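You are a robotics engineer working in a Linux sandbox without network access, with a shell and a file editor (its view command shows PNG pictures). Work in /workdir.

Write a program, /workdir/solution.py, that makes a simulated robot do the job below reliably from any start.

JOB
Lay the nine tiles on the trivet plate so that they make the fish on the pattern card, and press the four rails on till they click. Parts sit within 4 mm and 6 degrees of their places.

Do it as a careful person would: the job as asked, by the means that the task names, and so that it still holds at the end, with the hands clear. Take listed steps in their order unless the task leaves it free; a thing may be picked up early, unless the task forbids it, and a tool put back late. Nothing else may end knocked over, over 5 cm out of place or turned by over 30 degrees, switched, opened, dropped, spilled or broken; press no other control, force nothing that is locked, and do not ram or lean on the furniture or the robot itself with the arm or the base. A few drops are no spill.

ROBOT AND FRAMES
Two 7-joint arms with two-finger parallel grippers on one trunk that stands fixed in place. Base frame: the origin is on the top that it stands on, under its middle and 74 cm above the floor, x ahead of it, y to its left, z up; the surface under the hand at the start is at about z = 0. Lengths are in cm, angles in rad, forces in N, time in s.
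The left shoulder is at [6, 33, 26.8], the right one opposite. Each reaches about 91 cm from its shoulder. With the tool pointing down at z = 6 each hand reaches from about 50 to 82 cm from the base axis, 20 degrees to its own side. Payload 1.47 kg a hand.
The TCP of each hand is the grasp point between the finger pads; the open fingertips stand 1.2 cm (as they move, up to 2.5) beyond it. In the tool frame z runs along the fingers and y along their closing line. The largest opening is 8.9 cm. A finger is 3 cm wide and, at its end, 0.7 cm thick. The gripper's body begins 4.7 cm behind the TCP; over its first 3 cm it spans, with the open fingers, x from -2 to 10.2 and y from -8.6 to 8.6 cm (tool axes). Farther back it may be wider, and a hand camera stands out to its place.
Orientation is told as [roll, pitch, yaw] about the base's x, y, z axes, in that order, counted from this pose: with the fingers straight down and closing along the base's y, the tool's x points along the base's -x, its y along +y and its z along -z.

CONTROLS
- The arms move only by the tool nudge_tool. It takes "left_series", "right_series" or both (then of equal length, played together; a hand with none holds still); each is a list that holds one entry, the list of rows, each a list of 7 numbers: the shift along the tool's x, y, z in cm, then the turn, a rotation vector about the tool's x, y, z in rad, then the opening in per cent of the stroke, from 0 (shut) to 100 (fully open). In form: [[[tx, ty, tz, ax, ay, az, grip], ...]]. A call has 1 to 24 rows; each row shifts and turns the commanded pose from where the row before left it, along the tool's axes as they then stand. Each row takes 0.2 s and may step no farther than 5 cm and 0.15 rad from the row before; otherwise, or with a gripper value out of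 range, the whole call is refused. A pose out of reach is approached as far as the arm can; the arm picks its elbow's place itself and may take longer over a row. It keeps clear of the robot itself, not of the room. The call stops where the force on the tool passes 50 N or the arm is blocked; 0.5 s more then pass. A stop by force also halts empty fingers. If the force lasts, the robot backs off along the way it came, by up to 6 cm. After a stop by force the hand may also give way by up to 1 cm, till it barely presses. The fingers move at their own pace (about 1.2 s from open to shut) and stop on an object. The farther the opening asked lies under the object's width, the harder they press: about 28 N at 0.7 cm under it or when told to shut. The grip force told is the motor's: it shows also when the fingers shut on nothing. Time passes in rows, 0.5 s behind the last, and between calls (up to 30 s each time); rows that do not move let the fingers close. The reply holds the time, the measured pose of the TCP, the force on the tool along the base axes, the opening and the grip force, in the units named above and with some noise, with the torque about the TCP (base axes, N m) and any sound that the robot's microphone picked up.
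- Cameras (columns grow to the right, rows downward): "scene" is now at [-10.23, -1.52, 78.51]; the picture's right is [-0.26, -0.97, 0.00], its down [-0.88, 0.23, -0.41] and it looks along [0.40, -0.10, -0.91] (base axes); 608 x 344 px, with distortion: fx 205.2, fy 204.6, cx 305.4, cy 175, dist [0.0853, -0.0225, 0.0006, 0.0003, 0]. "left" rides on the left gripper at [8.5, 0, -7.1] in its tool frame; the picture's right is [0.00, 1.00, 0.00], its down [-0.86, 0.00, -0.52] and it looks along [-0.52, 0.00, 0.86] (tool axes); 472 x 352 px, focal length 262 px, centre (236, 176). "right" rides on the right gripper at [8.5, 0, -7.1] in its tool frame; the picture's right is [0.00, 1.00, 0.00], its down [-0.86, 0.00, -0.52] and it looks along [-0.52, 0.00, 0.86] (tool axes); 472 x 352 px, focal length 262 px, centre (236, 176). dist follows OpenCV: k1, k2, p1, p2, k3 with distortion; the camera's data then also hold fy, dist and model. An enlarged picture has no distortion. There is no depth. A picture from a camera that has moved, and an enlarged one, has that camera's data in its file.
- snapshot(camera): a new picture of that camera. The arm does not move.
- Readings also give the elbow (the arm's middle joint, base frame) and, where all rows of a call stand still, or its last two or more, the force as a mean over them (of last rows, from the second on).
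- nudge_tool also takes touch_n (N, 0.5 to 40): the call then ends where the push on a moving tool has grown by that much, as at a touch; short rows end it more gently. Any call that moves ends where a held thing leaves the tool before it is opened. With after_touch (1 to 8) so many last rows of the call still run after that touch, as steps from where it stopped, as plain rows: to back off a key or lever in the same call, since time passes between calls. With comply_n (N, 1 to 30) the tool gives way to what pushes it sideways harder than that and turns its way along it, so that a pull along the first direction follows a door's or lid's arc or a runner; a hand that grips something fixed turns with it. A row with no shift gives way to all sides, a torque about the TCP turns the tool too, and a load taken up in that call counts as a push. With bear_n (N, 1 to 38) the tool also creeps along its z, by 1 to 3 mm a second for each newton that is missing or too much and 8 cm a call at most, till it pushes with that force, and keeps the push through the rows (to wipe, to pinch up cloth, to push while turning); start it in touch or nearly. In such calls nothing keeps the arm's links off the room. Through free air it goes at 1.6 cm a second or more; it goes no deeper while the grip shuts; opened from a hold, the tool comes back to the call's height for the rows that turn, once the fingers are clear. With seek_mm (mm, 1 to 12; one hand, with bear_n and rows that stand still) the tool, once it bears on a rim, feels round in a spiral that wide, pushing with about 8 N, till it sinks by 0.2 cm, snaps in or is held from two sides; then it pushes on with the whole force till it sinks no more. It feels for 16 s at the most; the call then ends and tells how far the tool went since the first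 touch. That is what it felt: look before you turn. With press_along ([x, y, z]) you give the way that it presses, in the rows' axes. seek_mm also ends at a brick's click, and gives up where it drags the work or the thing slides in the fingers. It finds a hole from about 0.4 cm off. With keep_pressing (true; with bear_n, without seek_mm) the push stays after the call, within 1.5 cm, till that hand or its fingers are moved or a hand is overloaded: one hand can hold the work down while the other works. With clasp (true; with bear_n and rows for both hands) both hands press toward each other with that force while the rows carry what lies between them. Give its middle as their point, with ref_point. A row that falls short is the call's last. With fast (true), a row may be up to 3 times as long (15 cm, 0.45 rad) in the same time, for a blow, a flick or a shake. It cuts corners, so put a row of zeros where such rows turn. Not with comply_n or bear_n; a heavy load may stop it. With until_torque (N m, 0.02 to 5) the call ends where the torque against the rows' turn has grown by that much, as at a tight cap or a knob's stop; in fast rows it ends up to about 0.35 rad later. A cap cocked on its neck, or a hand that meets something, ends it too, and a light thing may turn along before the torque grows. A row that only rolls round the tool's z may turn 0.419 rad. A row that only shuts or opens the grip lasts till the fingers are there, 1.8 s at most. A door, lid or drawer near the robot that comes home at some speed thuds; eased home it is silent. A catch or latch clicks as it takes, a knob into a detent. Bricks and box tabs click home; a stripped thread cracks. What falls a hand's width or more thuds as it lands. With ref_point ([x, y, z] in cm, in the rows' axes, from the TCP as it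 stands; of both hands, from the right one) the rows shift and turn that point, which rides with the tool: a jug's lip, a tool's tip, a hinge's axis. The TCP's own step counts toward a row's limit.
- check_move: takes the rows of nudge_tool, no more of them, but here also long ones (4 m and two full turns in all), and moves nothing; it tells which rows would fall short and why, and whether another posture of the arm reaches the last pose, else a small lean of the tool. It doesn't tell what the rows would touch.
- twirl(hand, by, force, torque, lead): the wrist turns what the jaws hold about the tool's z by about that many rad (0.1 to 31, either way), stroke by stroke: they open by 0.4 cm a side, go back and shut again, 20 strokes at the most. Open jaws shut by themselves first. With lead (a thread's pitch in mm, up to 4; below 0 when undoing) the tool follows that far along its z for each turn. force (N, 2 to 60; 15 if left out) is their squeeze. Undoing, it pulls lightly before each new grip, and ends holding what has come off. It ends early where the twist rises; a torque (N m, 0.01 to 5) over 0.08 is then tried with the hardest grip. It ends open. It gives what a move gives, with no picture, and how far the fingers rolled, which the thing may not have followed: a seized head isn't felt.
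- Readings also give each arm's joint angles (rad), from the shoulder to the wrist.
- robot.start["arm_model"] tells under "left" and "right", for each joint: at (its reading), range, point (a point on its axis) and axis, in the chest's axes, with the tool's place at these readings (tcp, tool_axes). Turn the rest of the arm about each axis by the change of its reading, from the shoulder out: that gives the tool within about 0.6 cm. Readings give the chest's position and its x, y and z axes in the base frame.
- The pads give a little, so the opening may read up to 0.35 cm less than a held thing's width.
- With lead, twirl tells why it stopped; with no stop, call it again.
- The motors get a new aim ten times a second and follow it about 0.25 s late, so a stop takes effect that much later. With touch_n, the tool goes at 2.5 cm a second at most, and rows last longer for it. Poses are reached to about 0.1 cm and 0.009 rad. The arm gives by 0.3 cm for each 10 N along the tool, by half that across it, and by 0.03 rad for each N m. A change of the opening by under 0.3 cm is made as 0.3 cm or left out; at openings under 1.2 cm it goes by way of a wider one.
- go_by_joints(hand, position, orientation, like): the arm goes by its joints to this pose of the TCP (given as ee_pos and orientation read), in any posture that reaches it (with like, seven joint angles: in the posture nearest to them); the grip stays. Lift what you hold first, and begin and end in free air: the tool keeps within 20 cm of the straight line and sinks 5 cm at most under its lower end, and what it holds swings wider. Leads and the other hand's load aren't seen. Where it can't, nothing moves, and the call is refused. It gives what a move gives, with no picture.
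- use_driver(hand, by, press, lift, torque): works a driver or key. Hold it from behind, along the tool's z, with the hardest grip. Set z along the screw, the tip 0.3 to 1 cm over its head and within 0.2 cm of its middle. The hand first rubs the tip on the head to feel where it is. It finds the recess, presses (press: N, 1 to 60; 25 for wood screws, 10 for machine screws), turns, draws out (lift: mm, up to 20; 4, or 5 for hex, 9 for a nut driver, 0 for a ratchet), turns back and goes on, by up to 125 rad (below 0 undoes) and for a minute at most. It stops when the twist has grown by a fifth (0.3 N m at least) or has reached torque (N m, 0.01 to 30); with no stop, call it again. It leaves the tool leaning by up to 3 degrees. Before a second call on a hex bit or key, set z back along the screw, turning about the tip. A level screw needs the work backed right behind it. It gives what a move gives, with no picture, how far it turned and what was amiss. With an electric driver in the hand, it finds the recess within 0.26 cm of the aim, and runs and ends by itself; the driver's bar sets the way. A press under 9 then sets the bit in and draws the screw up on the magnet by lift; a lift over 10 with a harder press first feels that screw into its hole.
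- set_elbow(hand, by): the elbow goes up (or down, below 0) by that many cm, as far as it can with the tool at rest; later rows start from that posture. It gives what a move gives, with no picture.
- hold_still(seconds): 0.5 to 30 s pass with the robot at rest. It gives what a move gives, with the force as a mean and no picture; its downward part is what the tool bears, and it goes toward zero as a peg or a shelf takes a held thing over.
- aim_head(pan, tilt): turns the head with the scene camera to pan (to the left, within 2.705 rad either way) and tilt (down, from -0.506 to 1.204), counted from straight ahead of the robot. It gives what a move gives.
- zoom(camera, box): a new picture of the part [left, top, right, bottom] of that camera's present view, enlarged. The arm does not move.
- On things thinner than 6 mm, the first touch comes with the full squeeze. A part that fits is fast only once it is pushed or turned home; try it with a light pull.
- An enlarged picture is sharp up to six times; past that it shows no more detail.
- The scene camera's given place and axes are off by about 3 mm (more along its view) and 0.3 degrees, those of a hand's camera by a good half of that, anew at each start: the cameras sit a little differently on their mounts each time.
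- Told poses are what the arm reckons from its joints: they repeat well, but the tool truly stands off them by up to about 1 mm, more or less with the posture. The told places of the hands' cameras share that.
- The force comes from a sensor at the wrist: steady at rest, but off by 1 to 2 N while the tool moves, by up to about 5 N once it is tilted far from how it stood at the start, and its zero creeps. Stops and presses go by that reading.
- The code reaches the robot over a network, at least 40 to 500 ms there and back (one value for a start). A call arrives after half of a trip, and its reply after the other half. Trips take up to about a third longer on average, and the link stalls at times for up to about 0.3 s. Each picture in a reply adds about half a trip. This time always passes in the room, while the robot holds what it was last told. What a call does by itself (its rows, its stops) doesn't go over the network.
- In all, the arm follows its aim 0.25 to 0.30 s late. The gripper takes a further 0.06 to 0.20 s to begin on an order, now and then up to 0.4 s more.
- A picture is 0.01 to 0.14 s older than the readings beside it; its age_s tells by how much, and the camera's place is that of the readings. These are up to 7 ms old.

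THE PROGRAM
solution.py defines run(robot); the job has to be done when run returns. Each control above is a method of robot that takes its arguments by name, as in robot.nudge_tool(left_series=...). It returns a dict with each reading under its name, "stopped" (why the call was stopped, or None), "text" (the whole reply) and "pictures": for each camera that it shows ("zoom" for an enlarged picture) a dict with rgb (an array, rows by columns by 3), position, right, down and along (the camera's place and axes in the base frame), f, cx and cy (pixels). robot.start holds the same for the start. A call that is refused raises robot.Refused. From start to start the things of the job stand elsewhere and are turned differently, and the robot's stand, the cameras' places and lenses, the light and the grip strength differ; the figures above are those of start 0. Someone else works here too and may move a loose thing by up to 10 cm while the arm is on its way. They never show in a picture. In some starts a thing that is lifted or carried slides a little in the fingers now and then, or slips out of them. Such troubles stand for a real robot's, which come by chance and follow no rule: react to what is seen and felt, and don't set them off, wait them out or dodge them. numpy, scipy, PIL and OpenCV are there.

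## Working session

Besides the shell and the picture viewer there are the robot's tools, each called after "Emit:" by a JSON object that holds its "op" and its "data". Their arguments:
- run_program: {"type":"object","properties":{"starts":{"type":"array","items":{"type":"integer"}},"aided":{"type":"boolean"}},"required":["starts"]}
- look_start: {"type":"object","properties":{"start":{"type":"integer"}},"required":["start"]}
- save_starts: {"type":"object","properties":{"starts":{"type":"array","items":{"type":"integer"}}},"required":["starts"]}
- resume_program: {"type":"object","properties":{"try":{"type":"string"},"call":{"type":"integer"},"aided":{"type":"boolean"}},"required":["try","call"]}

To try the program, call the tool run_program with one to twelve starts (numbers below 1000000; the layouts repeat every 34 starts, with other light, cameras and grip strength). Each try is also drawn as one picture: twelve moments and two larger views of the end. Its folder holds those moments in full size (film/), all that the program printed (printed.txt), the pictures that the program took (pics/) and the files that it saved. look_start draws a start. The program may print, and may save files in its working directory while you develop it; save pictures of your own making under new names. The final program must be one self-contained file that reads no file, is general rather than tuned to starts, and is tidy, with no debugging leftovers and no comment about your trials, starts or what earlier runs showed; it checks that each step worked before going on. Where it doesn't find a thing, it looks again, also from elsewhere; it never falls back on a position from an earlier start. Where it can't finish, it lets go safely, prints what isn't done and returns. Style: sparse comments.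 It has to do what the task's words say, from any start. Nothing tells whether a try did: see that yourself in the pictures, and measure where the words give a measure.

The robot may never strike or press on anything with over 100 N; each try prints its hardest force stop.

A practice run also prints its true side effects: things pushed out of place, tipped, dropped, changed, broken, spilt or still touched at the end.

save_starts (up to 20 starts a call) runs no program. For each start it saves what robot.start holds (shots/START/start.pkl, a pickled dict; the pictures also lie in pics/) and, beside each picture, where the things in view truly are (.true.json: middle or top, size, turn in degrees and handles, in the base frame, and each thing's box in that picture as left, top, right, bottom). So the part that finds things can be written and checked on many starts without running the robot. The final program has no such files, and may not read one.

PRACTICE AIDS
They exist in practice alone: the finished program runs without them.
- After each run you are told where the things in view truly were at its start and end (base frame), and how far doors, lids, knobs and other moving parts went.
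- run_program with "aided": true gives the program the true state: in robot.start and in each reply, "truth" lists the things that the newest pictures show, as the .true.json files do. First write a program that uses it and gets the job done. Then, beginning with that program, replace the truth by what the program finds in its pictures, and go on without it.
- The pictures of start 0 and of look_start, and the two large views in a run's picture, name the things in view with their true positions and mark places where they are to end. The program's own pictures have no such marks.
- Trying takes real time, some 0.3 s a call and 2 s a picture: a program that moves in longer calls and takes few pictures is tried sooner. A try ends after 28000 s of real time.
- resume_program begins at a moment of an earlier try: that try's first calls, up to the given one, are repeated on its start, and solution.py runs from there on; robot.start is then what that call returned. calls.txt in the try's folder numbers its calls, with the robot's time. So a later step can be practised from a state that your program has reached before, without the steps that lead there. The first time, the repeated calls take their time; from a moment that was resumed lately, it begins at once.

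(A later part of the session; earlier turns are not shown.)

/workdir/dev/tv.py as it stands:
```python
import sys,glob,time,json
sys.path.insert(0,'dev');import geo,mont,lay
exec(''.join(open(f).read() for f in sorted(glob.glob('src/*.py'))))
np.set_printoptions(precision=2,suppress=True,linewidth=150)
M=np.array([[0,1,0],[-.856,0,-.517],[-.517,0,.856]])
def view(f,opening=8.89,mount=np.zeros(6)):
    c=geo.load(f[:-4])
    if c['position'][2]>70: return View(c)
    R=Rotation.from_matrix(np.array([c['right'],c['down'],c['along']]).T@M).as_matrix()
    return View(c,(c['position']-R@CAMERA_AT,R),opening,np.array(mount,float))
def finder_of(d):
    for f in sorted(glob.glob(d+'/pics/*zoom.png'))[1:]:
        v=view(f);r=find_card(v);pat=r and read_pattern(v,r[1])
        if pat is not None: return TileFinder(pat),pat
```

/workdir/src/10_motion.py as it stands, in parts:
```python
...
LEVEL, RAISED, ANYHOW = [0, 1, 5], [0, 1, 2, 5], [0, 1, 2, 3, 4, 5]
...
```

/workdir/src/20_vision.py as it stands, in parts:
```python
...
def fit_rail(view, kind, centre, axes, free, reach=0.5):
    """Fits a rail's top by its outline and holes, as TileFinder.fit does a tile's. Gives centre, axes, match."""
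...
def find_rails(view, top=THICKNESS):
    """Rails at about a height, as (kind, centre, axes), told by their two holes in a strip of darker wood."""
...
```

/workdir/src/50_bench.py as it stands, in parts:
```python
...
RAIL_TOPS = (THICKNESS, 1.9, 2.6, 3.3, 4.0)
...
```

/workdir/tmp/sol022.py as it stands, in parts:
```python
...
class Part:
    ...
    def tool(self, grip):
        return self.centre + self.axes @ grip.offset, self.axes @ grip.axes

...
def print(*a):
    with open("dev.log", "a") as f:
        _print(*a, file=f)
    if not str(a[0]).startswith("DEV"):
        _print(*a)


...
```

View /workdir/tmp/m66.png

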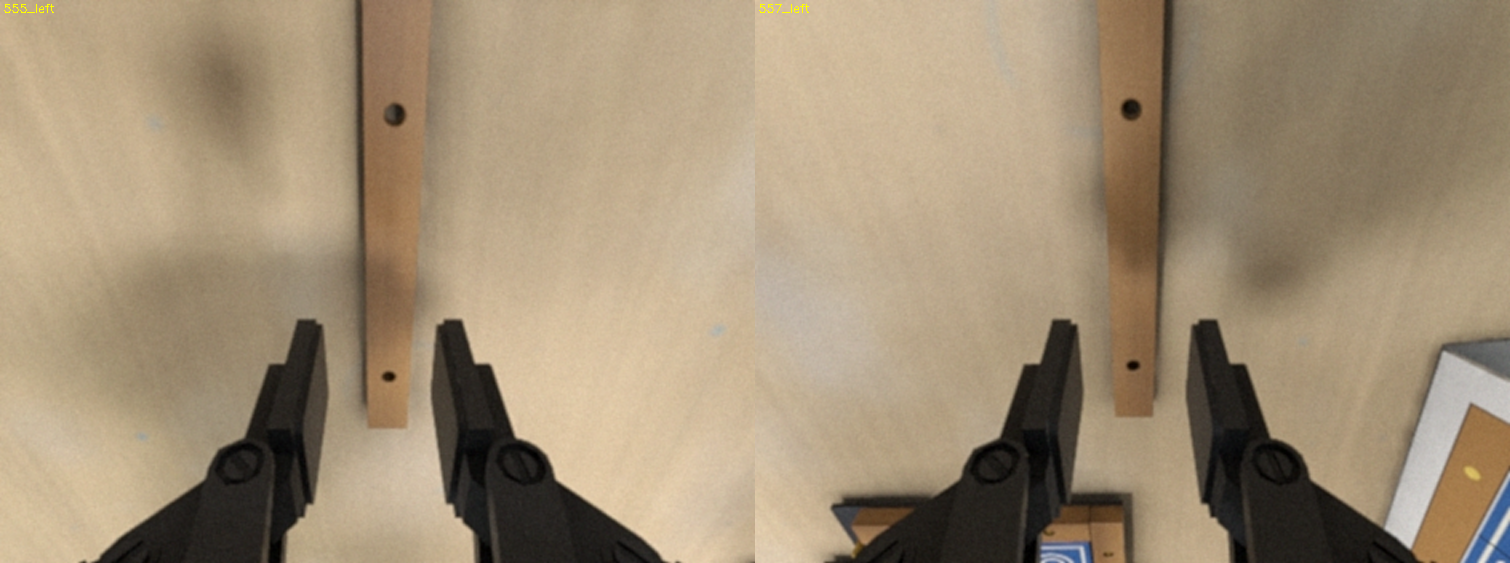

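```bash
cd /workdir && cat > tmp/t66.py <<'EOF'
exec(open('dev/tv.py').read())
m=[0.0481,-0.0594,-0.251,0.0015,-0.0019,0.0003]
for f in ('555','557'):
    v=view(f'runs/023_start66/pics/{f}_left.png',3.2,m)
    print(f,v.position,v.tool[0])
    for top in RAIL_TOPS:
        for k,c,a in find_rails(v,top):
            for free in ([0,1,2,4,5],RAISED):
                c2,a2,mt=fit_rail(v,k,c,a,free)
                print(top,k,c,c2,np.degrees(a2[2,:2]),mt)
EOF
python3 tmp/t66.py; grep -n "ANYHOW\|RAISED\|LEVEL" src/10_motion.py src/20_vision.py | head; ls runs/023_start66; 
```

```text
555 [37.41 -6.57 16.37] [37.68  1.98  9.03]
1.2 1 [37.22  2.07  1.2 ] [37.24  1.91  1.73] [ 2.91 -0.  ] 0.90625
1.2 1 [37.22  2.07  1.2 ] [37.23  2.05  1.28] [0. 0.] 0.875
4.0 0 [37.18  0.54  4.  ] [37.26  0.9   2.52] [-11.43  -0.14] 0.6875
4.0 0 [37.18  0.54  4.  ] [37.24  0.71  3.54] [0. 0.] 0.46875
557 [37.59 10.5  17.13] [37.26  1.98  9.75]
1.2 1 [37.21  2.    1.2 ] [37.22  2.09  1.52] [-1.9 -0. ] 0.84375
1.2 1 [37.21  2.    1.2 ] [37.21  2.01  1.23] [0. 0.] 0.84375
1.9 1 [37.24  2.11  1.9 ] [37.22  2.09  1.53] [-1.93 -0.  ] 0.84375
1.9 1 [37.24  2.11  1.9 ] [37.21  2.01  1.23] [0. 0.] 0.84375
4.0 0 [37.26  3.44  4.  ] [37.31  3.15  2.42] [13.69 -0.22] 0.65625
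4.0 0 [37.26  3.44  4.  ] [37.25  3.32  3.57] [0. 0.] 0.4375
src/10_motion.py:35:LEVEL, RAISED, ANYHOW = [0, 1, 5], [0, 1, 2, 5], [0, 1, 2, 3, 4, 5]
src/20_vision.py:283:        fits = [(tile, *self.fit(view, tile, np.r_[pose[:2], THICKNESS], turn3(pose[2]), LEVEL))
src/20_vision.py:286:            raised = [(tile, *self.fit(view, tile, centre, axes, ANYHOW, (0.3, 0.15, 0.0)))
src/20_vision.py:297:            fit = self.fit(view, tile, centre, axes, ANYHOW, (0.3, 0.15, 0.0))
src/20_vision.py:392:            centre, axes, match = fit_rail(view, kind, np.r_[pose[:2], top], turn3(pose[2]), LEVEL)
src/20_vision.py:433:            fits = [fit_rail_on_edge(view, kind, view.on_level(pixel, under + 1.5) + 0.6 * UP, axes, RAISED)
src/20_vision.py:481:        c, R = displaced(centre, axes, ANYHOW, x)
src/20_vision.py:487:    c, R = displaced(centre, axes, ANYHOW, least_squares(misfit, np.zeros(6), x_scale=0.01).x)
calls.txt
dev.log
film
film.png
pics
printed.txt
solution.py
```

```bash
cd /workdir && cat src/10_motion.py; cat dev/sub.py dev/sum.sh dev/build.sh dev/log.py
```

```text
"""Lays the nine tiles on the trivet plate after the pattern card and presses the four rails on."""
import heapq
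import itertools
from collections import Counter, namedtuple

import cv2
import numpy as np
from scipy import ndimage
from scipy.optimize import least_squares
from scipy.spatial import ConvexHull
from scipy.spatial.transform import Rotation

HANDS = ("left", "right")
DOWN = np.diag([-1.0, 1.0, -1.0])
UP = np.array([0.0, 0.0, 1.0])
STROKE = 8.89
CAMERA_AT = np.array([8.5, 0.0, -7.1])
CAMERA_TILT = 0.543

# Balls over the links: which frame, along the link, along the joint's axis, radius.
LINK_BALLS = [(0, -7, 0, 5.2), (0, 0, 1.5, 5.8), (1, 0, 7.5, 5.6), (1, 6, 7.5, 5.4), (1, 13, 7, 5.2), (1, 14, 1, 5.2),
              (1, 19, 0, 5.2), (1, 25, 0, 5.4), (2, 0, -1.5, 5.6), (4, 0, -8.0, 5.2), (3, -31, -7.5, 5.2),
              (3, -26, -4, 5.4), (3, -20, 0, 4.8), (3, -14, 0, 4.6), (5, -8, 3, 5.0), (5, 0, 5.5, 4.8),
              (5, 0, -1, 5.2), (6, 0, 0, 5.0)]
LINK_RADII = np.array([b[3] for b in LINK_BALLS])

CARD_LEAN = np.radians(30)
CARD_FOOT, CARD_HALF, CARD_TOP, CARD_BACK = -9.9, 21.0, 27.0, 10.0
CARD_PICTURE, CARD_SCALE = (-7.5, 14.0), 1.15
BORDER, FACE_SCALE = 7.06, 0.993
PATTERN_SCALE, PATTERN_HALF = 25, 195
SQUARE = np.array([(-1, -1), (1, -1), (1, 1), (-1, 1)], float)
TABLE_LOW, TABLE_HIGH = (-25, -85), (95, 85)

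LEVEL, RAISED, ANYHOW = [0, 1, 5], [0, 1, 2, 5], [0, 1, 2, 3, 4, 5]

THICKNESS, TILE_SIDE, PITCH = 1.2, 5.0, 5.1
CELLS = np.array([(x, y) for y in (1, 0, -1) for x in (-1, 0, 1)], float)
PLATE_HALF, PLATE_TOP, PIN_LINE = 9.8, 0.9, 8.75
LAID_TOP = PLATE_TOP + THICKNESS
RAIL_WIDTH, HOLE_RADIUS = 2.1, 0.35
RAIL_HALF, RAIL_HOLES = (7.65, 9.8), (5.05, 6.05)
PINS = np.vstack([SQUARE * (PIN_LINE, RAIL_HOLES[0]), SQUARE * (RAIL_HOLES[1], PIN_LINE)])


def wrap(a):
    return (a + np.pi) % (2 * np.pi) - np.pi


def unit(a):
    return np.array([np.cos(a), np.sin(a)])


def turn2(a):
    return np.array([[np.cos(a), -np.sin(a)], [np.sin(a), np.cos(a)]])


def turn3(a):
    return Rotation.from_rotvec([0, 0, a]).as_matrix()


def compose(a, b):
    """Planar pose b, given in the frame a, in the frame that a is given in."""
    return np.r_[a[:2] + turn2(a[2]) @ np.asarray(b[:2]), wrap(a[2] + b[2])]


def relative(a, b):
    return np.r_[turn2(-a[2]) @ (np.asarray(b[:2]) - a[:2]), wrap(b[2] - a[2])]


def tool_axes(yaw, pitch=0.0):
    """Tool axes for a yaw about the vertical and a pitch about the closing line."""
    yaw, pitch = np.broadcast_arrays(yaw, pitch)
    angles = np.stack([pitch.ravel(), yaw.ravel()], 1)
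    return (Rotation.from_euler("yz", angles).as_matrix() @ DOWN).reshape(yaw.shape + (3, 3))


def tip_length(opening):
    """How far the fingertips stand beyond the TCP."""
    return float(np.interp(opening, [0, 0.8, 2.1, 3.6, 5.0, 6.2, 7.6, 8.9],
                           [2.44, 2.48, 2.51, 2.45, 2.27, 2.05, 1.69, 1.19]))


def box_distance(d):
    return np.linalg.norm(np.maximum(d, 0), axis=-1) + np.minimum(d.max(-1), 0)


def segment_distance(points, a, b):
    ab = b - a
    t = np.clip((points - a) @ ab / max(ab @ ab, 1e-9), 0, 1)
    return np.linalg.norm(points - a - t[..., None] * ab, axis=-1)


def gripper_balls(opening):
    """Balls (x, y, z, radius) in the tool frame that cover the gripper and its camera."""
    knuckle = np.interp(opening, [0, 2.7, 5.5, 8.9], [5.2, 6.5, 7.6, 8.7])
    knuckle_z = np.interp(opening, [0, 2.7, 5.5, 8.9], [-4.0, -4.6, -5.4, -6.9])
    tip = tip_length(opening)
    balls = [(9.4, 0, -8.1, 2.3), (6.2, 0, -10.5, 1.0), (-4.2, 0, -9.0, 1.9), (-4.2, 0, -10.8, 1.9),
             (0, 0, -16.5, 4.1), (0, 0, -19.5, 4.3), (0, 0, -24.0, 4.8), (0, 0, -27.0, 4.8), (0, -4.2, -16.7, 1.5)]
    for s in (-1, 1):
        balls += [(0, s * (knuckle - 0.9), knuckle_z, 1.2), (0, s * (opening / 2 + 1.0), tip - 4.0, 1.7),
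                  (0, s * (opening / 2 + 0.5), tip - 1.4, 1.5), (0, s * 2.0, -9.0, 3.3), (0, s * 1.3, -13.0, 3.8)]
        balls += [(x, s * y, -5.9, 1.4) for x in (-1.5, 1.5) for y in (1.3, 3.8)]
    return np.array(balls, float)


class Arm:
    """Kinematics of one arm, for many postures at once."""

    def __init__(self, start, hand):
        model = start["arm_model"][hand]
        chest, origin = np.array(start["chest axes"]).T, np.array(start["chest position"])
        self.zero = np.array(model["at"])
        self.low, self.high = np.array(model["range"]).T
        self.points = np.array(model["point"]) @ chest.T + origin
        axes = np.array(model["axis"]) @ chest.T
        self.axes = axes / np.linalg.norm(axes, axis=1)[:, None]
        self.cross = np.array([np.cross(np.eye(3), a) for a in self.axes])
        self.tcp = chest @ model["tcp"] + origin
        self.tool = Rotation.from_matrix(chest @ np.array(model["tool_axes"]).T).as_matrix()
        self.base = self.points[0, :2]
        self.sense = np.sign(self.axes[0, 2])

    def forward(self, q):
        q = np.atleast_2d(q)
        d = (q - self.zero)[..., None, None]
        steps = np.eye(3) + np.sin(d) * self.cross + (1 - np.cos(d)) * (self.cross @ self.cross)
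        R, t = np.tile(np.eye(3), (len(q), 1, 1)), np.zeros((len(q), 3))
        points, axes = np.empty((2, len(q), 7, 3))
        for i in range(7):
            points[:, i], axes[:, i] = R @ self.points[i] + t, R @ self.axes[i]
            R = R @ steps[:, i]
            t = points[:, i] - R @ self.points[i]
        return R @ self.tcp + t, R @ self.tool, points, axes

    def inverse(self, q, p, R, rounds):
        """Least joint motion from q toward the poses; also tells which were reached."""
        for k in range(rounds + 1):
            at, axes_now, points, axes = self.forward(q)
            turn = Rotation.from_matrix(R @ axes_now.transpose(0, 2, 1)).as_rotvec()
            error = np.concatenate([(p - at) / 30, turn], 1)
            if k == rounds or np.abs(error).max() < 5e-4:
                return q, np.abs(error).max(1) < 4e-3
            J = np.concatenate([np.cross(axes, at[:, None] - points) / 30, axes], 2)
            JJ = J.transpose(0, 2, 1) @ J + 5e-4 * np.eye(6)
            dq = (J @ np.linalg.solve(JJ, error[..., None]))[..., 0]
            dq *= np.minimum(1, 0.5 / (np.abs(dq).max(1, keepdims=True) + 1e-9))
            q = np.clip(q + dq, self.low + 0.03, self.high - 0.03)

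    def postures(self, p, R):
        """Distinct postures that reach a pose."""
        offset = p[:2] - self.base
        azimuth = self.sense * np.arctan2(offset[1], offset[0])
        lean = np.interp(np.linalg.norm(offset), [25, 45, 75], [-0.4, 0.2, 1.0])
        seeds = [(azimuth, lean, 0, 2.0, 0, 1.0, 0)]
        seeds += [(azimuth + s * u, side, -s * u, 2.0, 0, 1.0, 0) for s in (-1, 1)
                  for u, side in ((0.4, lean), (0.8, lean), (0.5, 0.6), (1.0, 0.5), (1.0, 1.0), (1.5, 0.4), (1.5, 0.9))]
        q = np.array(seeds, float)
        q[:, 0] = np.clip(wrap(q[:, 0]), -3, 3)
        twist = self.forward(q)[1].transpose(0, 2, 1) @ R
        roll = np.arctan2(twist[:, 1, 0] - twist[:, 0, 1], twist[:, 0, 0] + twist[:, 1, 1])
        q[:, 6] = roll * np.sign(self.axes[6] @ self.tool[:, 2])
        other = q[np.abs(q[:, 6]) > 2.0] * [1, 1, 1, 1, 1, 1, -1]
        q, reached = self.inverse(np.vstack([q, other]), p, R, 25)
        found = []
        for one in q[reached]:
            if all(np.abs(one - f).max() > 0.2 for f in found):
                found.append(one)
        return np.array(found).reshape(-1, 7)

    def strain(self, q):
        """Grows toward the joints' ends, with a swung elbow and with a stretched arm."""
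        margin = np.minimum(q - self.low, self.high - q)
        return (8 * np.maximum(0.3 - margin, 0).sum(-1) + 0.8 * np.abs(q[..., 4])
                + 0.15 * np.abs(q[..., 2]) + 4 * np.maximum(0.9 - q[..., 3], 0))

    def balls(self, q):
        """Centres of the balls that cover the links (radii in LINK_BALLS), and the tool's pose."""
        p, R, points, axes = self.forward(q)
        upper = self.sense * axes[:, 2]
        fore = self.sense * axes[:, 4]
        frames = ((points[:, 0], np.broadcast_to(UP, p.shape), axes[:, 1]), (points[:, 0], upper, axes[:, 1]),
                  (points[:, 3], upper, axes[:, 3]), (points[:, 4], fore, axes[:, 3]),
                  (points[:, 3], fore, axes[:, 3]), (points[:, 4], fore, axes[:, 5]),
                  (p - 24.7 * R[:, :, 2], -R[:, :, 2], axes[:, 5]))
        centres = [frames[k][0] + along * frames[k][1] + self.sense * side * frames[k][2]
                   for k, along, side, _ in LINK_BALLS]
        return np.stack(centres, 1), p, R


class Room:
    """What the arms have to keep clear of: the card, the wall behind it, the camera post and each other."""

    def __init__(self, start):
        self.arms = {h: Arm(start, h) for h in HANDS}
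        self.joints = {h: np.array(start[h + "_joint angles"]) for h in HANDS}
        self.card = self.rest = None

    def place_card(self, card):
        self.card = card
        self.rest = self.rest or {h: self.resting_posture(h) for h in HANDS}

    def card_distance(self, points):
        local = (points[..., :2] - self.card[:2]) @ turn2(self.card[2])
        front = (CARD_FOOT - local[..., 1]) * np.cos(CARD_LEAN) + points[..., 2] * np.sin(CARD_LEAN)
        face = np.maximum(front, points[..., 2] - CARD_TOP)
        card = box_distance(np.stack([face, np.abs(local[..., 0]) - CARD_HALF], -1))
        wall = CARD_BACK - 0.08 * np.abs(local[..., 0]) - local[..., 1]
        return np.minimum(card, wall)

    @staticmethod
    def post_distance(points):
        foot = box_distance(np.stack([np.linalg.norm(points[..., :2], axis=-1) - 5.0, points[..., 2] - 4.2], -1))
        bracket = box_distance(np.abs(points - [-3.1, 0, 8.9]) - [10.8, 2.7, 1.2])
        neck = segment_distance(points, np.array([0, 0, 5.0]), np.array([0, 0, 6.0])) - 3.5
        pole = segment_distance(points, np.array([0, 0, 10.0]), np.array([-16.0, 0, 72])) - 2.2
        head = np.linalg.norm(points - [-14, 0, 78], axis=-1) - 10
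        return np.minimum.reduce([foot, bracket, neck, pole, head])

    def fixed_distance(self, points):
        columns = [segment_distance(points, np.r_[arm.base, 0], np.r_[arm.base, 20]) - 6.2 for arm in self.arms.values()]
        return np.minimum.reduce([self.card_distance(points), self.post_distance(points), *columns])

    def body_balls(self, hand, q, opening):
        links, p, R = self.arms[hand].balls(q)
        balls = gripper_balls(opening)
        tool = p[:, None] + balls[:, :3] @ R.transpose(0, 2, 1)
        return np.concatenate([links, tool], 1), np.r_[LINK_RADII, balls[:, 3]]

    def clearance(self, hand, q, opening, others):
        """Free space round the arm in each posture: to the room, and to the robot itself with the other arm so posed."""
        points, radii = self.body_balls(hand, q, opening)
        links, upper = len(LINK_RADII), 8
        room = (points[:, :links + 1, 2] - radii[:links + 1] - 1).min(1)
        slack = np.where(np.arange(len(radii)) < links, 1.5, 0)
        room = np.minimum(room, (self.card_distance(points) - radii - slack).min(1))
        body = self.post_distance(points)
        for h, arm in self.arms.items():
            column = segment_distance(points, np.r_[arm.base, 0], np.r_[arm.base, 20]) - 4.8
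            if h == hand:
                column[:, :upper] = np.inf
                gaps = np.linalg.norm(points[:, links - 4:, None] - points[:, None, :upper], axis=-1)
                column[:, links - 4:] = np.minimum(column[:, links - 4:], (gaps - LINK_RADII[:upper]).min(-1))
            else:
                centres, sizes = self.body_balls(h, others[h], STROKE)
                squares = (points ** 2).sum(-1)[..., None] + (centres[0] ** 2).sum(-1) - 2 * points @ centres[0].T
                column = np.minimum(column, (np.sqrt(np.maximum(squares, 0)) - sizes).min(-1))
            body = np.minimum(body, column)
        return room, (body - radii).min(1)

    def resting_posture(self, hand):
        """Hand held high and out of the way: swung round to the back, or leaning back where the wall stands close."""
        arm = self.arms[hand]
        side = np.sign(arm.base[1])
        swung = [(first, 0, arm.sense * side * azimuth - first, 0.9, 0, np.pi - 0.9, 1.5)
                 for first in np.linspace(-2.8, 2.8, 29) for azimuth in np.arange(1.0, 2.7, 0.2)]
        leaning = [(-arm.sense * side * azimuth, -0.8, 0, 1.6, 0, np.pi - 0.8, 1.5) for azimuth in np.arange(0, 1.5, 0.15)]
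        q = np.array([posture for posture in swung if abs(posture[2]) < 2.8] + leaning)
        working = np.array([-arm.sense * side * 0.9, 0, 0, 1.6, 0, np.pi - 1.6, 0])
        way = np.linspace(working, q, 8)[2:]
        points, radii = self.body_balls(hand, way.reshape(-1, 7), STROKE)
        wall = (self.card_distance(points) - radii).min(1).reshape(len(way), -1)
        bulge = (points[-len(q):, 3, :2] - arm.base) @ unit(-side * 0.9)
        cost = (np.maximum(10 - wall[-1], 0) + 5 * np.maximum(4 - wall.min(0), 0) + np.abs(q[:, 0] + q[:, 2])
                + np.where(q[:, 1] < 0, 6, np.maximum(bulge, -5) + 0.5 * np.abs(q[:, [0, 2]]).sum(1)))
        return q[cost.argmin()]
def sub(f,a,b):
    f='/workdir/src/'+f+'.py'; s=open(f).read(); assert s.count(a)==1,(f,s.count(a),a); open(f,'w').write(s.replace(a,b))
def between(f,a,b,new):
    f='/workdir/src/'+f+'.py'; s=open(f).read(); assert s.count(a)==1,(f,a); i=s.index(a); j=s.index(b,i+1) if b else len(s); open(f,'w').write(s[:i]+new+s[j:])
#!/bin/bash
# condensed log: only unusual events
for d in "$@"; do echo "== $d"; grep -E "ASTRAY|SETBACK|DRAG|STAGING|SLIDE|REFUSED|CRASH|Error|carry stopped|found|TIME|Stopped|lacks" $d/dev.log | sed 's/DEV //; s/  */ /g' | cut -c1-${W:-130} | uniq -c | sed 's/^ *1 //' ; done
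#!/bin/bash
cd /workdir
if [ "$1" = final ]; then cat src/*.py | grep -v '# DEV$' > solution.py; else cat src/*.py dev/log.py "$@" > solution.py; fi
python -m pyflakes solution.py 2>/dev/null; python -c "import ast;ast.parse(open('/workdir/solution.py').read())"; wc -l solution.py


_print = print


def print(*a):
    with open("dev.log", "a") as f:
        _print(*a, file=f)
    if not str(a[0]).startswith("DEV"):
        _print(*a)


_run = run


def run(robot):
    import traceback
    try:
        _run(robot)
    except Exception as e:
        print("DEV", traceback.format_exc())
        _print("CRASH", repr(e))
```

```bash
cd /workdir && sed -n 1,300p src/20_vision.py
```

```text
class View:
    """A picture with its camera; `mount` corrects a hand camera's place, in the tool's axes."""

    def __init__(self, picture, tool=None, opening=None, mount=None):
        self.rgb = np.asarray(picture["rgb"], np.float32)
        self.told = (np.array(picture["position"], float),
                     Rotation.from_matrix([picture["right"], picture["down"], picture["along"]]).as_matrix())
        self.position, self.axes = self.told
        self.f = picture["f"]
        self.centre = np.array([picture["cx"], picture["cy"]]) - 0.5
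        self.tool = tool
        soft = cv2.GaussianBlur(self.rgb, (0, 0), 0.6) + 4
        self.blue = np.log(soft[..., 2] / soft[..., 0])
        self.red = soft[..., 0]
        self.light = soft.mean(2)
        self.cool = 1.55 * soft[..., 2] - soft[..., 0]
        self.open = np.ones(self.red.shape, np.float32)
        self.open[:2] = self.open[-2:] = self.open[:, :2] = self.open[:, -2:] = 0
        if tool is not None:
            self.remount(mount)
            self.hide_fingers(opening)

    def remount(self, mount):
        R = self.tool[1]
        self.position = self.told[0] + R @ mount[:3]
        self.axes = self.told[1] @ Rotation.from_rotvec(-R @ mount[3:]).as_matrix()

    def hide(self, corners):
        outline = cv2.convexHull(np.clip(self.project(corners), -5000, 5000).astype(np.int32))
        cv2.fillConvexPoly(self.open, outline, 0)

    def hide_fingers(self, opening):
        p, R = self.tool
        tip, inner = tip_length(opening), opening / 2 - 0.15
        for s in (-1, 1):
            for x, y, z in (((-1.7, 1.7), (inner, inner + 1.0), (tip + 0.15, tip - 1.2)),
                            ((-1.7, 1.7), (inner, inner + 1.6), (tip - 0.9, tip - 4.0)),
                            ((-1.8, 1.8), (inner - 0.2, inner + 2.6), (tip - 3.3, -4.7))):
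                self.hide(p + np.array(list(itertools.product(x, s * np.array(y), z))) @ R.T)

    def project(self, points):
        local = (points - self.position) @ self.axes.T
        return self.f * local[..., :2] / np.maximum(local[..., 2:], 1e-2) + self.centre

    def on_level(self, pixels, z):
        flat = (np.asarray(pixels, float) - self.centre) / self.f
        rays = np.concatenate([flat, np.ones_like(flat[..., :1])], -1) @ self.axes
        return self.position + rays * ((z - self.position[2]) / np.minimum(rays[..., 2], -1e-3))[..., None]

    def sample(self, image, points):
        return pick_pixels(image, self.project(points))

    def sees(self, points):
        return self.sample(self.open, points) > 0.99

    def pixel_size(self, point):
        ray = point - self.position
        return abs(ray @ self.axes[2]) / self.f

    def plan_view(self, z, scale, centre, half):
        """Pixels that show a square of the level z from above, and the places they stand for."""
        steps = np.arange(-int(half * scale), int(half * scale) + 1) / scale
        places = np.stack(np.meshgrid(centre[0] + steps, centre[1] + steps), -1)
        return np.clip(self.project(at_height(places, z)), -99, 9999).astype(np.float32), places

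    def footprint(self):
        """Middle and half size of a square of the table that holds what the picture shows."""
        h, w = self.red.shape
        corners = np.clip(self.on_level([(0, 0), (w, 0), (0, h), (w, h)], 0)[:, :2], TABLE_LOW, TABLE_HIGH)
        return (corners.min(0) + corners.max(0)) / 2, np.ptp(corners, axis=0).max() / 2


def at_height(places, z):
    places = np.asarray(places, float)
    return np.concatenate([places, np.broadcast_to(z, places.shape[:-1])[..., None]], -1)


def placed(pose, points):
    """Points of a thing (x, y and height) in the base frame, for its planar pose."""
    return points @ turn3(pose[2]).T + [pose[0], pose[1], 0]


def flat_pose(centre, axes):
    return np.r_[centre[:2], np.arctan2(axes[1, 0], axes[0, 0])]


def displaced(centre, axes, free, x):
    """A frame moved along and turned about its own axes; `free` tells which of those six x holds."""
    full = np.zeros(6)
    full[free] = x
    return centre + axes @ full[:3], axes @ Rotation.from_rotvec(full[3:] / 2.5).as_matrix()


def pick_pixels(image, pixels):
    return ndimage.map_coordinates(image, [pixels[..., 1], pixels[..., 0]], order=1)


def remap(image, pixels):
    return cv2.remap(image, pixels, None, cv2.INTER_LINEAR)


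def find_edges(view, image, points, normals, reach, least):
    """Where the image rises most steeply along each normal: pixels, their directions and which were found."""
    pixels = view.project(points)
    ways = view.project(points + 0.01 * normals) - pixels
    along = view.project(points + 0.01 * np.cross(normals, UP)) - pixels
    across = along[:, ::-1] * [1, -1] / (np.linalg.norm(along, axis=1, keepdims=True) + 1e-9)
    across *= np.sign((across * ways).sum(1, keepdims=True))
    span = np.maximum(reach * np.abs((across * ways).sum(1)) / 0.01, 2.0)
    half = int(min(np.percentile(span, 90), 40) * 2) + 3
    steps = np.arange(-half, half + 1) / 2
    line = pixels[:, None] + steps[:, None] * across[:, None]
    side = across[:, None, ::-1] * [1, -1]
    profile = sum(pick_pixels(image, line + k * side) for k in (-1, 0, 1)) / 3
    slope = ndimage.gaussian_filter1d(profile, 1.6, axis=1, order=1, mode="nearest") * 2
    usable = ndimage.minimum_filter1d(pick_pixels(view.open, line), 9, axis=1) > 0.99
    peaks = (slope[:, 1:-1] >= slope[:, :-2]) & (slope[:, 1:-1] > slope[:, 2:])
    peaks &= usable[:, 1:-1] & (np.abs(steps[1:-1]) <= span[:, None])
    k = (slope[:, 1:-1] * peaks).argmax(1) + 1
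    rows = np.arange(len(k))
    a, b, c = slope[rows, k - 1], slope[rows, k], slope[rows, k + 1]
    offset = steps[k] + 0.25 * (a - c) / np.minimum(a - 2 * b + c, -1e-9)
    return pixels + offset[:, None] * across, across, peaks[rows, k - 1] & (b > least)


def edge_misfit(view, points, found):
    pixels, across, good = found
    return ((view.project(points[good]) - pixels[good]) * across[good]).sum(1)


def box_outline(view, pose, half, heights, spacing):
    """Points and normals of an upright box's outline against what lies round it, in the box's own frame."""
    eye = relative(pose, np.r_[view.position[:2], 0])
    points, normals = [], []
    for axis, sign in itertools.product((0, 1), (-1, 1)):
        run = half[1 - axis] - 0.3
        side = np.zeros((max(int(2 * run / spacing), 5), 3))
        side[:, axis], side[:, 1 - axis] = sign * half[axis], np.linspace(-run, run, len(side))
        side[:, 2] = heights[0] if sign * eye[axis] > half[axis] else heights[1]
        points.append(side)
        normals.append(np.tile(sign * np.eye(3)[axis], (len(side), 1)))
    return np.vstack(points), np.vstack(normals)


def card_point(card, x, up):
    """A point of the card's face, from its picture's middle, in the sizes of the real trivet."""
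    slope = CARD_PICTURE[1] + CARD_SCALE * np.asarray(up, float)
    local = np.stack(np.broadcast_arrays(CARD_PICTURE[0] + CARD_SCALE * np.asarray(x, float),
                                         CARD_FOOT + slope * np.sin(CARD_LEAN), slope * np.cos(CARD_LEAN)), -1)
    return placed(card, local)


def find_card(view):
    """The card's pose and the corners of its blue picture in the view, or None."""
    level = max(0.35, 0.5 * np.percentile(view.blue, 99.5))
    gap = 2 * int(view.f / 250) + 3
    mask = cv2.morphologyEx((view.blue > level).astype(np.uint8), cv2.MORPH_CLOSE, np.ones((gap, gap), np.uint8))
    model = card_point(np.zeros(3), *(1.5 * PITCH * SQUARE).T)
    best = None
    for contour in cv2.findContours(mask, cv2.RETR_EXTERNAL, cv2.CHAIN_APPROX_SIMPLE)[0]:
        hull = cv2.convexHull(contour)
        if cv2.contourArea(hull) < (10 * view.f / 100) ** 2 or len(hull) < 4:
            continue
        quad = cv2.approxPolyN(hull.astype(np.float32), 4).reshape(4, 2)
        for order, k in itertools.product((1, -1), range(4)):
            corners = np.roll(quad[::order], k, 0)
            seen = view.on_level(corners, model[:, 2])[:, :2]
            a, b = (model[:, :2] - model[:, :2].mean(0)) @ [1, 1j], (seen - seen.mean(0)) @ [1, 1j]
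            yaw = np.angle(b @ a.conj())
            if np.abs(a * np.exp(1j * yaw) - b).max() > 5:
                continue
            fit = least_squares(lambda x: (view.project(placed(x, model)) - corners).ravel(),
                                np.r_[seen.mean(0) - turn2(yaw) @ model[:, :2].mean(0), yaw])
            error = np.abs(fit.fun).max() * view.pixel_size(np.r_[seen.mean(0), 12])
            if error < 2.5 and (best is None or error < best[0]):
                best = error, fit.x, corners
    return best and best[1:]


def read_pattern(view, corners):
    """The card's picture seen square on: 0 for the glaze, 1 for the scratched lines. None if it isn't whole."""
    def mapped(H, places):
        return cv2.perspectiveTransform(places.reshape(1, -1, 2), H).reshape(places.shape)

    H = cv2.getPerspectiveTransform(np.float32(1.5 * PITCH * SQUARE), np.float32(corners))
    run = np.linspace(-6.5, 6.5, 40)
    for reach in (0.4, 0.25, 0.25):
        steps = np.linspace(-reach, reach, 41)
        lines = []
        for k in range(4):
            side = np.stack(np.broadcast_arrays(run[:, None], -BORDER + steps), -1) @ turn2(k * np.pi / 2).T
            profile = pick_pixels(view.red, mapped(H, side))
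            weight = np.maximum(profile - (profile.min(1) + profile.max(1))[:, None] / 2, 0) + 1e-6
            ridge = (side * weight[..., None]).sum(1) / weight.sum(1)[:, None]
            dx, dy, x, y = cv2.fitLine(np.float32(ridge), cv2.DIST_L1, 0, 1e-3, 1e-3).ravel()
            if np.percentile(np.abs((ridge - [x, y]) @ [-dy, dx]), 85) > 0.08 and reach < 0.3:
                return None
            lines.append(np.cross([x, y, 1], [x + dx, y + dy, 1]))
        meets = np.array([np.cross(lines[k - 1], lines[k]) for k in range(4)], float)
        H = cv2.getPerspectiveTransform(np.float32(BORDER * SQUARE), np.float32(mapped(H, meets[:, :2] / meets[:, 2:])))
    steps = np.arange(-PATTERN_HALF, PATTERN_HALF + 1) / PATTERN_SCALE
    pixels = mapped(H, np.stack(np.meshgrid(steps, steps), -1)).astype(np.float32)
    red = cv2.remap(view.rgb[..., 0], pixels, None, cv2.INTER_CUBIC)
    low, high = np.percentile(red, [25, 90])
    return np.clip((red - low) / (high - low), -0.1, 1.2)


class TileFinder:
    """Finds and tells the tiles by the nine fields of the card's picture."""
    SCALE, ANGLES = 5, np.radians(np.arange(0, 360, 10))

    def __init__(self, pattern):
        steps = np.arange(-2.36 * PATTERN_SCALE, 2.36 * PATTERN_SCALE + 1) / PATTERN_SCALE
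        self.inner = np.stack(np.meshgrid(steps, steps), -1)
        self.faces = [pick_pixels(pattern, (self.inner + PITCH * cell) * PATTERN_SCALE + PATTERN_HALF) for cell in CELLS]
        self.radius = int(3.4 * self.SCALE)
        steps = np.arange(-self.radius, self.radius + 1) / self.SCALE
        window = np.stack(np.meshgrid(steps, steps), -1).reshape(-1, 2)
        local = np.array([window @ turn2(a) for a in self.ANGLES])
        self.masks = (np.abs(local).max(-1) < 2.3).astype(np.float32)
        shapes = np.array([pick_pixels(self.blurred(k, 0.17), (local + 2.36) * PATTERN_SCALE) for k in range(9)])
        shapes = (shapes - ((shapes * self.masks).sum(-1) / self.masks.sum(-1))[..., None]) * self.masks
        self.shapes = (shapes / np.linalg.norm(shapes, axis=-1, keepdims=True)).astype(np.float32)

    def blurred(self, tile, sigma):
        return ndimage.gaussian_filter(self.faces[tile], sigma * PATTERN_SCALE, mode="nearest")

    def guesses(self, view, place, z, reach, tiles):
        """The best coarse pose near a place for each of the tiles, best first."""
        pixels, places = view.plan_view(z, self.SCALE, place, reach + self.radius / self.SCALE)
        blur = np.sqrt(max((0.17 / view.pixel_size(np.r_[place, z])) ** 2 - 1, 0.1))
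        tone = remap(cv2.GaussianBlur(100 * np.exp(-np.maximum(view.blue, -0.3)), (0, 0), blur), pixels)
        size = 2 * self.radius + 1
        patches = np.lib.stride_tricks.sliding_window_view(tone, (size, size)).reshape(-1, size * size)
        spread = patches ** 2 @ self.masks.T - (patches @ self.masks.T) ** 2 / self.masks.sum(1)
        spread = np.sqrt(np.maximum(spread, 0) + 25 * self.masks.sum(1))
        middles = places[self.radius:-self.radius, self.radius:-self.radius].reshape(-1, 2)
        found = []
        for tile in tiles:
            scores = patches @ self.shapes[tile].T / spread
            for _ in range(1 if len(tiles) > 1 else 4):
                i, a = np.unravel_index(scores.argmax(), scores.shape)
                found.append((scores[i, a], tile, np.r_[middles[i], wrap(self.ANGLES[a])]))
                scores[np.linalg.norm(middles - middles[i], axis=1) < 1.5] = 0
        return sorted(found, key=lambda g: -g[0])

    def fit(self, view, tile, centre, axes, free, blurs=(0.2, 0.0)):
        """Fits a tile's face, moving the `free` ones of x, y, z and the turns about them. Gives centre, axes, match."""
        pixel = view.pixel_size(centre)
        flat = FACE_SCALE * self.inner[::2, ::2].reshape(-1, 2)
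        match = 0.0
        for blur in blurs:
            sigma = max(blur, 0.06, pixel)
            face = self.blurred(tile, np.sqrt(sigma ** 2 - 0.05 ** 2))[::2, ::2].ravel()
            image = cv2.GaussianBlur(view.red, (0, 0), np.sqrt(max((sigma / pixel) ** 2 - 1, 0.05)))
            keep = view.sees(centre + flat @ axes[:, :2].T) & (np.abs(flat).max(1) < 2.5 - min(2 * sigma, 0.3))
            if keep.mean() < 0.4:
                return centre, axes, 0.0
            shading = np.c_[np.ones(len(flat)), flat, flat ** 2, flat.prod(1)]
            basis = np.linalg.qr(np.c_[shading, face[:, None] * shading[:, :3]][keep])[0]

            def seen(x):
                c, R = displaced(centre, axes, free, x)
                return view.sample(image, c + flat[keep] @ R[:, :2].T)

            def unshaded(values):
                return values - basis[:, :6] @ (basis[:, :6].T @ values)

            def misfit(x):
                detail = unshaded(seen(x))
                return (detail - basis @ (basis.T @ detail)) / (detail.std() + 0.01)

            x = descend(misfit, np.zeros(len(free)), 0.01, 0.3)
            a, b = unshaded(np.log(seen(x) + 20)), unshaded(np.log(face[keep] + 0.45))
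            match = a @ b / (np.sqrt((a @ a) * (b @ b)) + 1e-6) if a.std() > 0.02 else 0.0
            centre, axes = displaced(centre, axes, free, x)
        return centre, axes, match

    def near(self, view, place, reach):
        """The tile that lies near a place, as (tile, centre, axes, match), or None."""
        fits = [(tile, *self.fit(view, tile, np.r_[pose[:2], THICKNESS], turn3(pose[2]), LEVEL))
                for score, tile, pose in self.guesses(view, place, THICKNESS, reach, range(9))[:3] if score > 0.5]
        if fits and max(f[3] for f in fits) < 0.93:
            raised = [(tile, *self.fit(view, tile, centre, axes, ANYHOW, (0.3, 0.15, 0.0)))
                      for tile, centre, axes, match in fits if match > 0.3]
            fits += [f for f in raised if 0.9 < f[1][2] < 4.5 and f[2][2, 2] > 0.8 and f[3] > 0.9]
        return max((f for f in fits if f[3] > 0.9), key=lambda f: f[3], default=None)

    def search(self, view, tile, place, reach):
        """One tile, also where it leans or lies on others, as (centre, axes, match), or None."""
        starts = [(score, np.r_[pose[:2], top], turn3(pose[2])) for top in (THICKNESS, LAID_TOP, 3.1, 4.3)
                  for score, _, pose in self.guesses(view, place, top, reach, [tile]) if score > 0.35]
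        best = None, None, 0.89
        for _, centre, axes in sorted(starts, key=lambda start: -start[0])[:8]:
            fit = self.fit(view, tile, centre, axes, ANYHOW, (0.3, 0.15, 0.0))
            if 0.4 < fit[0][2] < 5.5 and fit[1][2, 2] > 0.7 and fit[2] > best[2]:
                best = fit
            if best[2] > 0.93:
```

```bash
cd /workdir && for d in runs/022_* runs/023_*; do echo -n "$(basename $d): "; grep -E "DEV lowered [0-9.]+ " $d/dev.log | awk '{printf "%s(%s,%s,%s) ", $3,$4,$5,$6; if ($3<1.0) printf "| "}' | cut -c1-420; echo; done; grep -c SLIDE runs/022_*/dev.log runs/023_*/dev.log | tr '\n' ' '
```

```text
022_start1: 0.59(0.06,0,0) | 0.8(0.02,0,0) | 1.23(0.08,0,0) 0.76(0.08,0.05,0) | 0.73(0.02,0,0) | 

022_start15: 1.08(0.02,0,0) 0.66(0.02,0.05,0) | 0.63(0.08,0,0) | 1.21(0.04,0,0) 0.61(0.04,0.05,0) | 1.09(0.02,0,0) 0.69(0.02,0.05,0) | 

022_start17: 0.66(0.03,0,0) | 0.62(0.02,0,0) | 0.71(0.03,0,0) | 0.74(0.02,0,0) | 

022_start2: 1.07(0.07,0,0) 0.65(0.07,0.05,0) | 0.62(0.04,0,0) | 1.12(0.06,0,0) 0.89(0.06,0.05,0) | 1.18(0.05,0,0) 1.12(0.05,0.05,0) 1.19(0.05,0,0.1) 1.19(0.05,0,-0.1) 1.19(0.05,-0.07,0) 0.61(0.05,0.12,0) | 

022_start20: 1.4(0.07,0,0) 0.83(0.07,0.05,0) | 0.7(0.02,0,0) | 1.39(0.02,0,0) 1.37(0.02,0.05,0) 1.37(0.02,0,0.1) 1.33(0.02,0,-0.1) 1.42(0.02,-0.07,0) 1.34(0.02,0.12,0) 1.21(0.02,0,0) 1.21(0.02,0.05,0) 1.19(0.02,0,0.1) 1.2(0.02,0,-0.1) 1.18(0.02,-0.07,0) 0.75(0.02,0.12,0) | 0.67(0.06,0,0) | 

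022_start7: 0.94(0.05,0,0) | 0.94(0.05,0,0) | 0.97(0.03,0,0) | 1.18(0.05,0,0) 0.75(0.05,0.05,0) | 

023_start39: 0.73(0.12,0,0) | 0.66(0.07,0,0) | 0.71(0.11,0,0) | 1.28(0.12,0,0) 1.41(0.12,0.06,0) 0.77(0.12,0.03,0.1) | 

023_start40: 0.91(0.11,0,0) | 0.85(0.06,0,0) | 1.0(0.12,0,0) 0.67(0.12,0.06,0) | 1.14(0.09,0,0) 0.73(0.09,0.06,0) | 

023_start43: 0.68(0.06,0,0) | 0.64(0.09,0,0) | 1.02(0.12,0,0) 1.31(0.12,0.06,0) 0.68(0.12,0.03,0.1) | 0.69(0.09,0,0) | 

023_start44: 0.74(0.06,0,0) | 1.19(0.12,0,0) 1.19(0.12,0.06,0) 1.21(0.12,0.03,0.1) 1.18(0.12,0.03,-0.1) 1.17(0.12,0.13,0) 1.19(0.12,-0.07,0) 1.19(0.12,0,0) 1.22(0.12,0.06,0) 1.21(0.12,0.03,0.1) 1.2(0.12,0.03,-0.1) 1.13(0.12,0.13,0) 1.19(0.12,-0.07,0) 1.19(0.12,0,0) 1.18(0.12,0.06,0) 1.18(0.12,0.03,0.1) 1.19(0.12,0.03,-0.1) 1.21(0.12,0.13,0) 1.19(0.12,-0.07,0) 1.21(0.12,0,0) 1.21(0.12,0.06,0) 1.22(0.12,0.03,0.1) 1.22(0.12,0.03,-0.

023_start45: 0.61(0.07,0,0) | 0.61(0.06,0,0) | 0.63(0.12,0,0) | 1.05(0.08,0,0) 0.7(0.08,0.06,0) | 

023_start61: 0.95(0.09,0,0) | 0.72(0.06,0,0) | 0.78(0.12,0,0) | 1.18(0.12,0,0) 1.05(0.12,0.06,0) 1.09(0.12,0.03,0.1) 1.07(0.12,0.03,-0.1) 1.14(0.12,0.13,0) 0.73(0.12,-0.07,0) | 

023_start63: 0.72(0.06,0,0) | 0.96(0.12,0,0) | 0.76(0.12,0,0) | 0.73(0.1,0,0) | 

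023_start66: 0.59(0.06,0,0) | 0.66(0.06,0,0) | 1.0(0.12,0,0) 1.17(0.12,0.06,0) 1.18(0.12,0.03,0.1) 1.04(0.12,0.03,-0.1) 1.16(0.12,0.13,0) 0.96(0.12,-0.07,0) | 

runs/022_start1/dev.log:1 runs/022_start15/dev.log:10 runs/022_start17/dev.log:2 runs/022_start2/dev.log:15 runs/022_start20/dev.log:2 runs/022_start7/dev.log:3 runs/023_start39/dev.log:6 runs/023_start40/dev.log:0 runs/023_start43/dev.log:5 runs/023_start44/dev.log:17 runs/023_start45/dev.log:9 runs/023_start61/dev.log:6 runs/023_start63/dev.log:1 runs/023_start66/dev.log:5 
```

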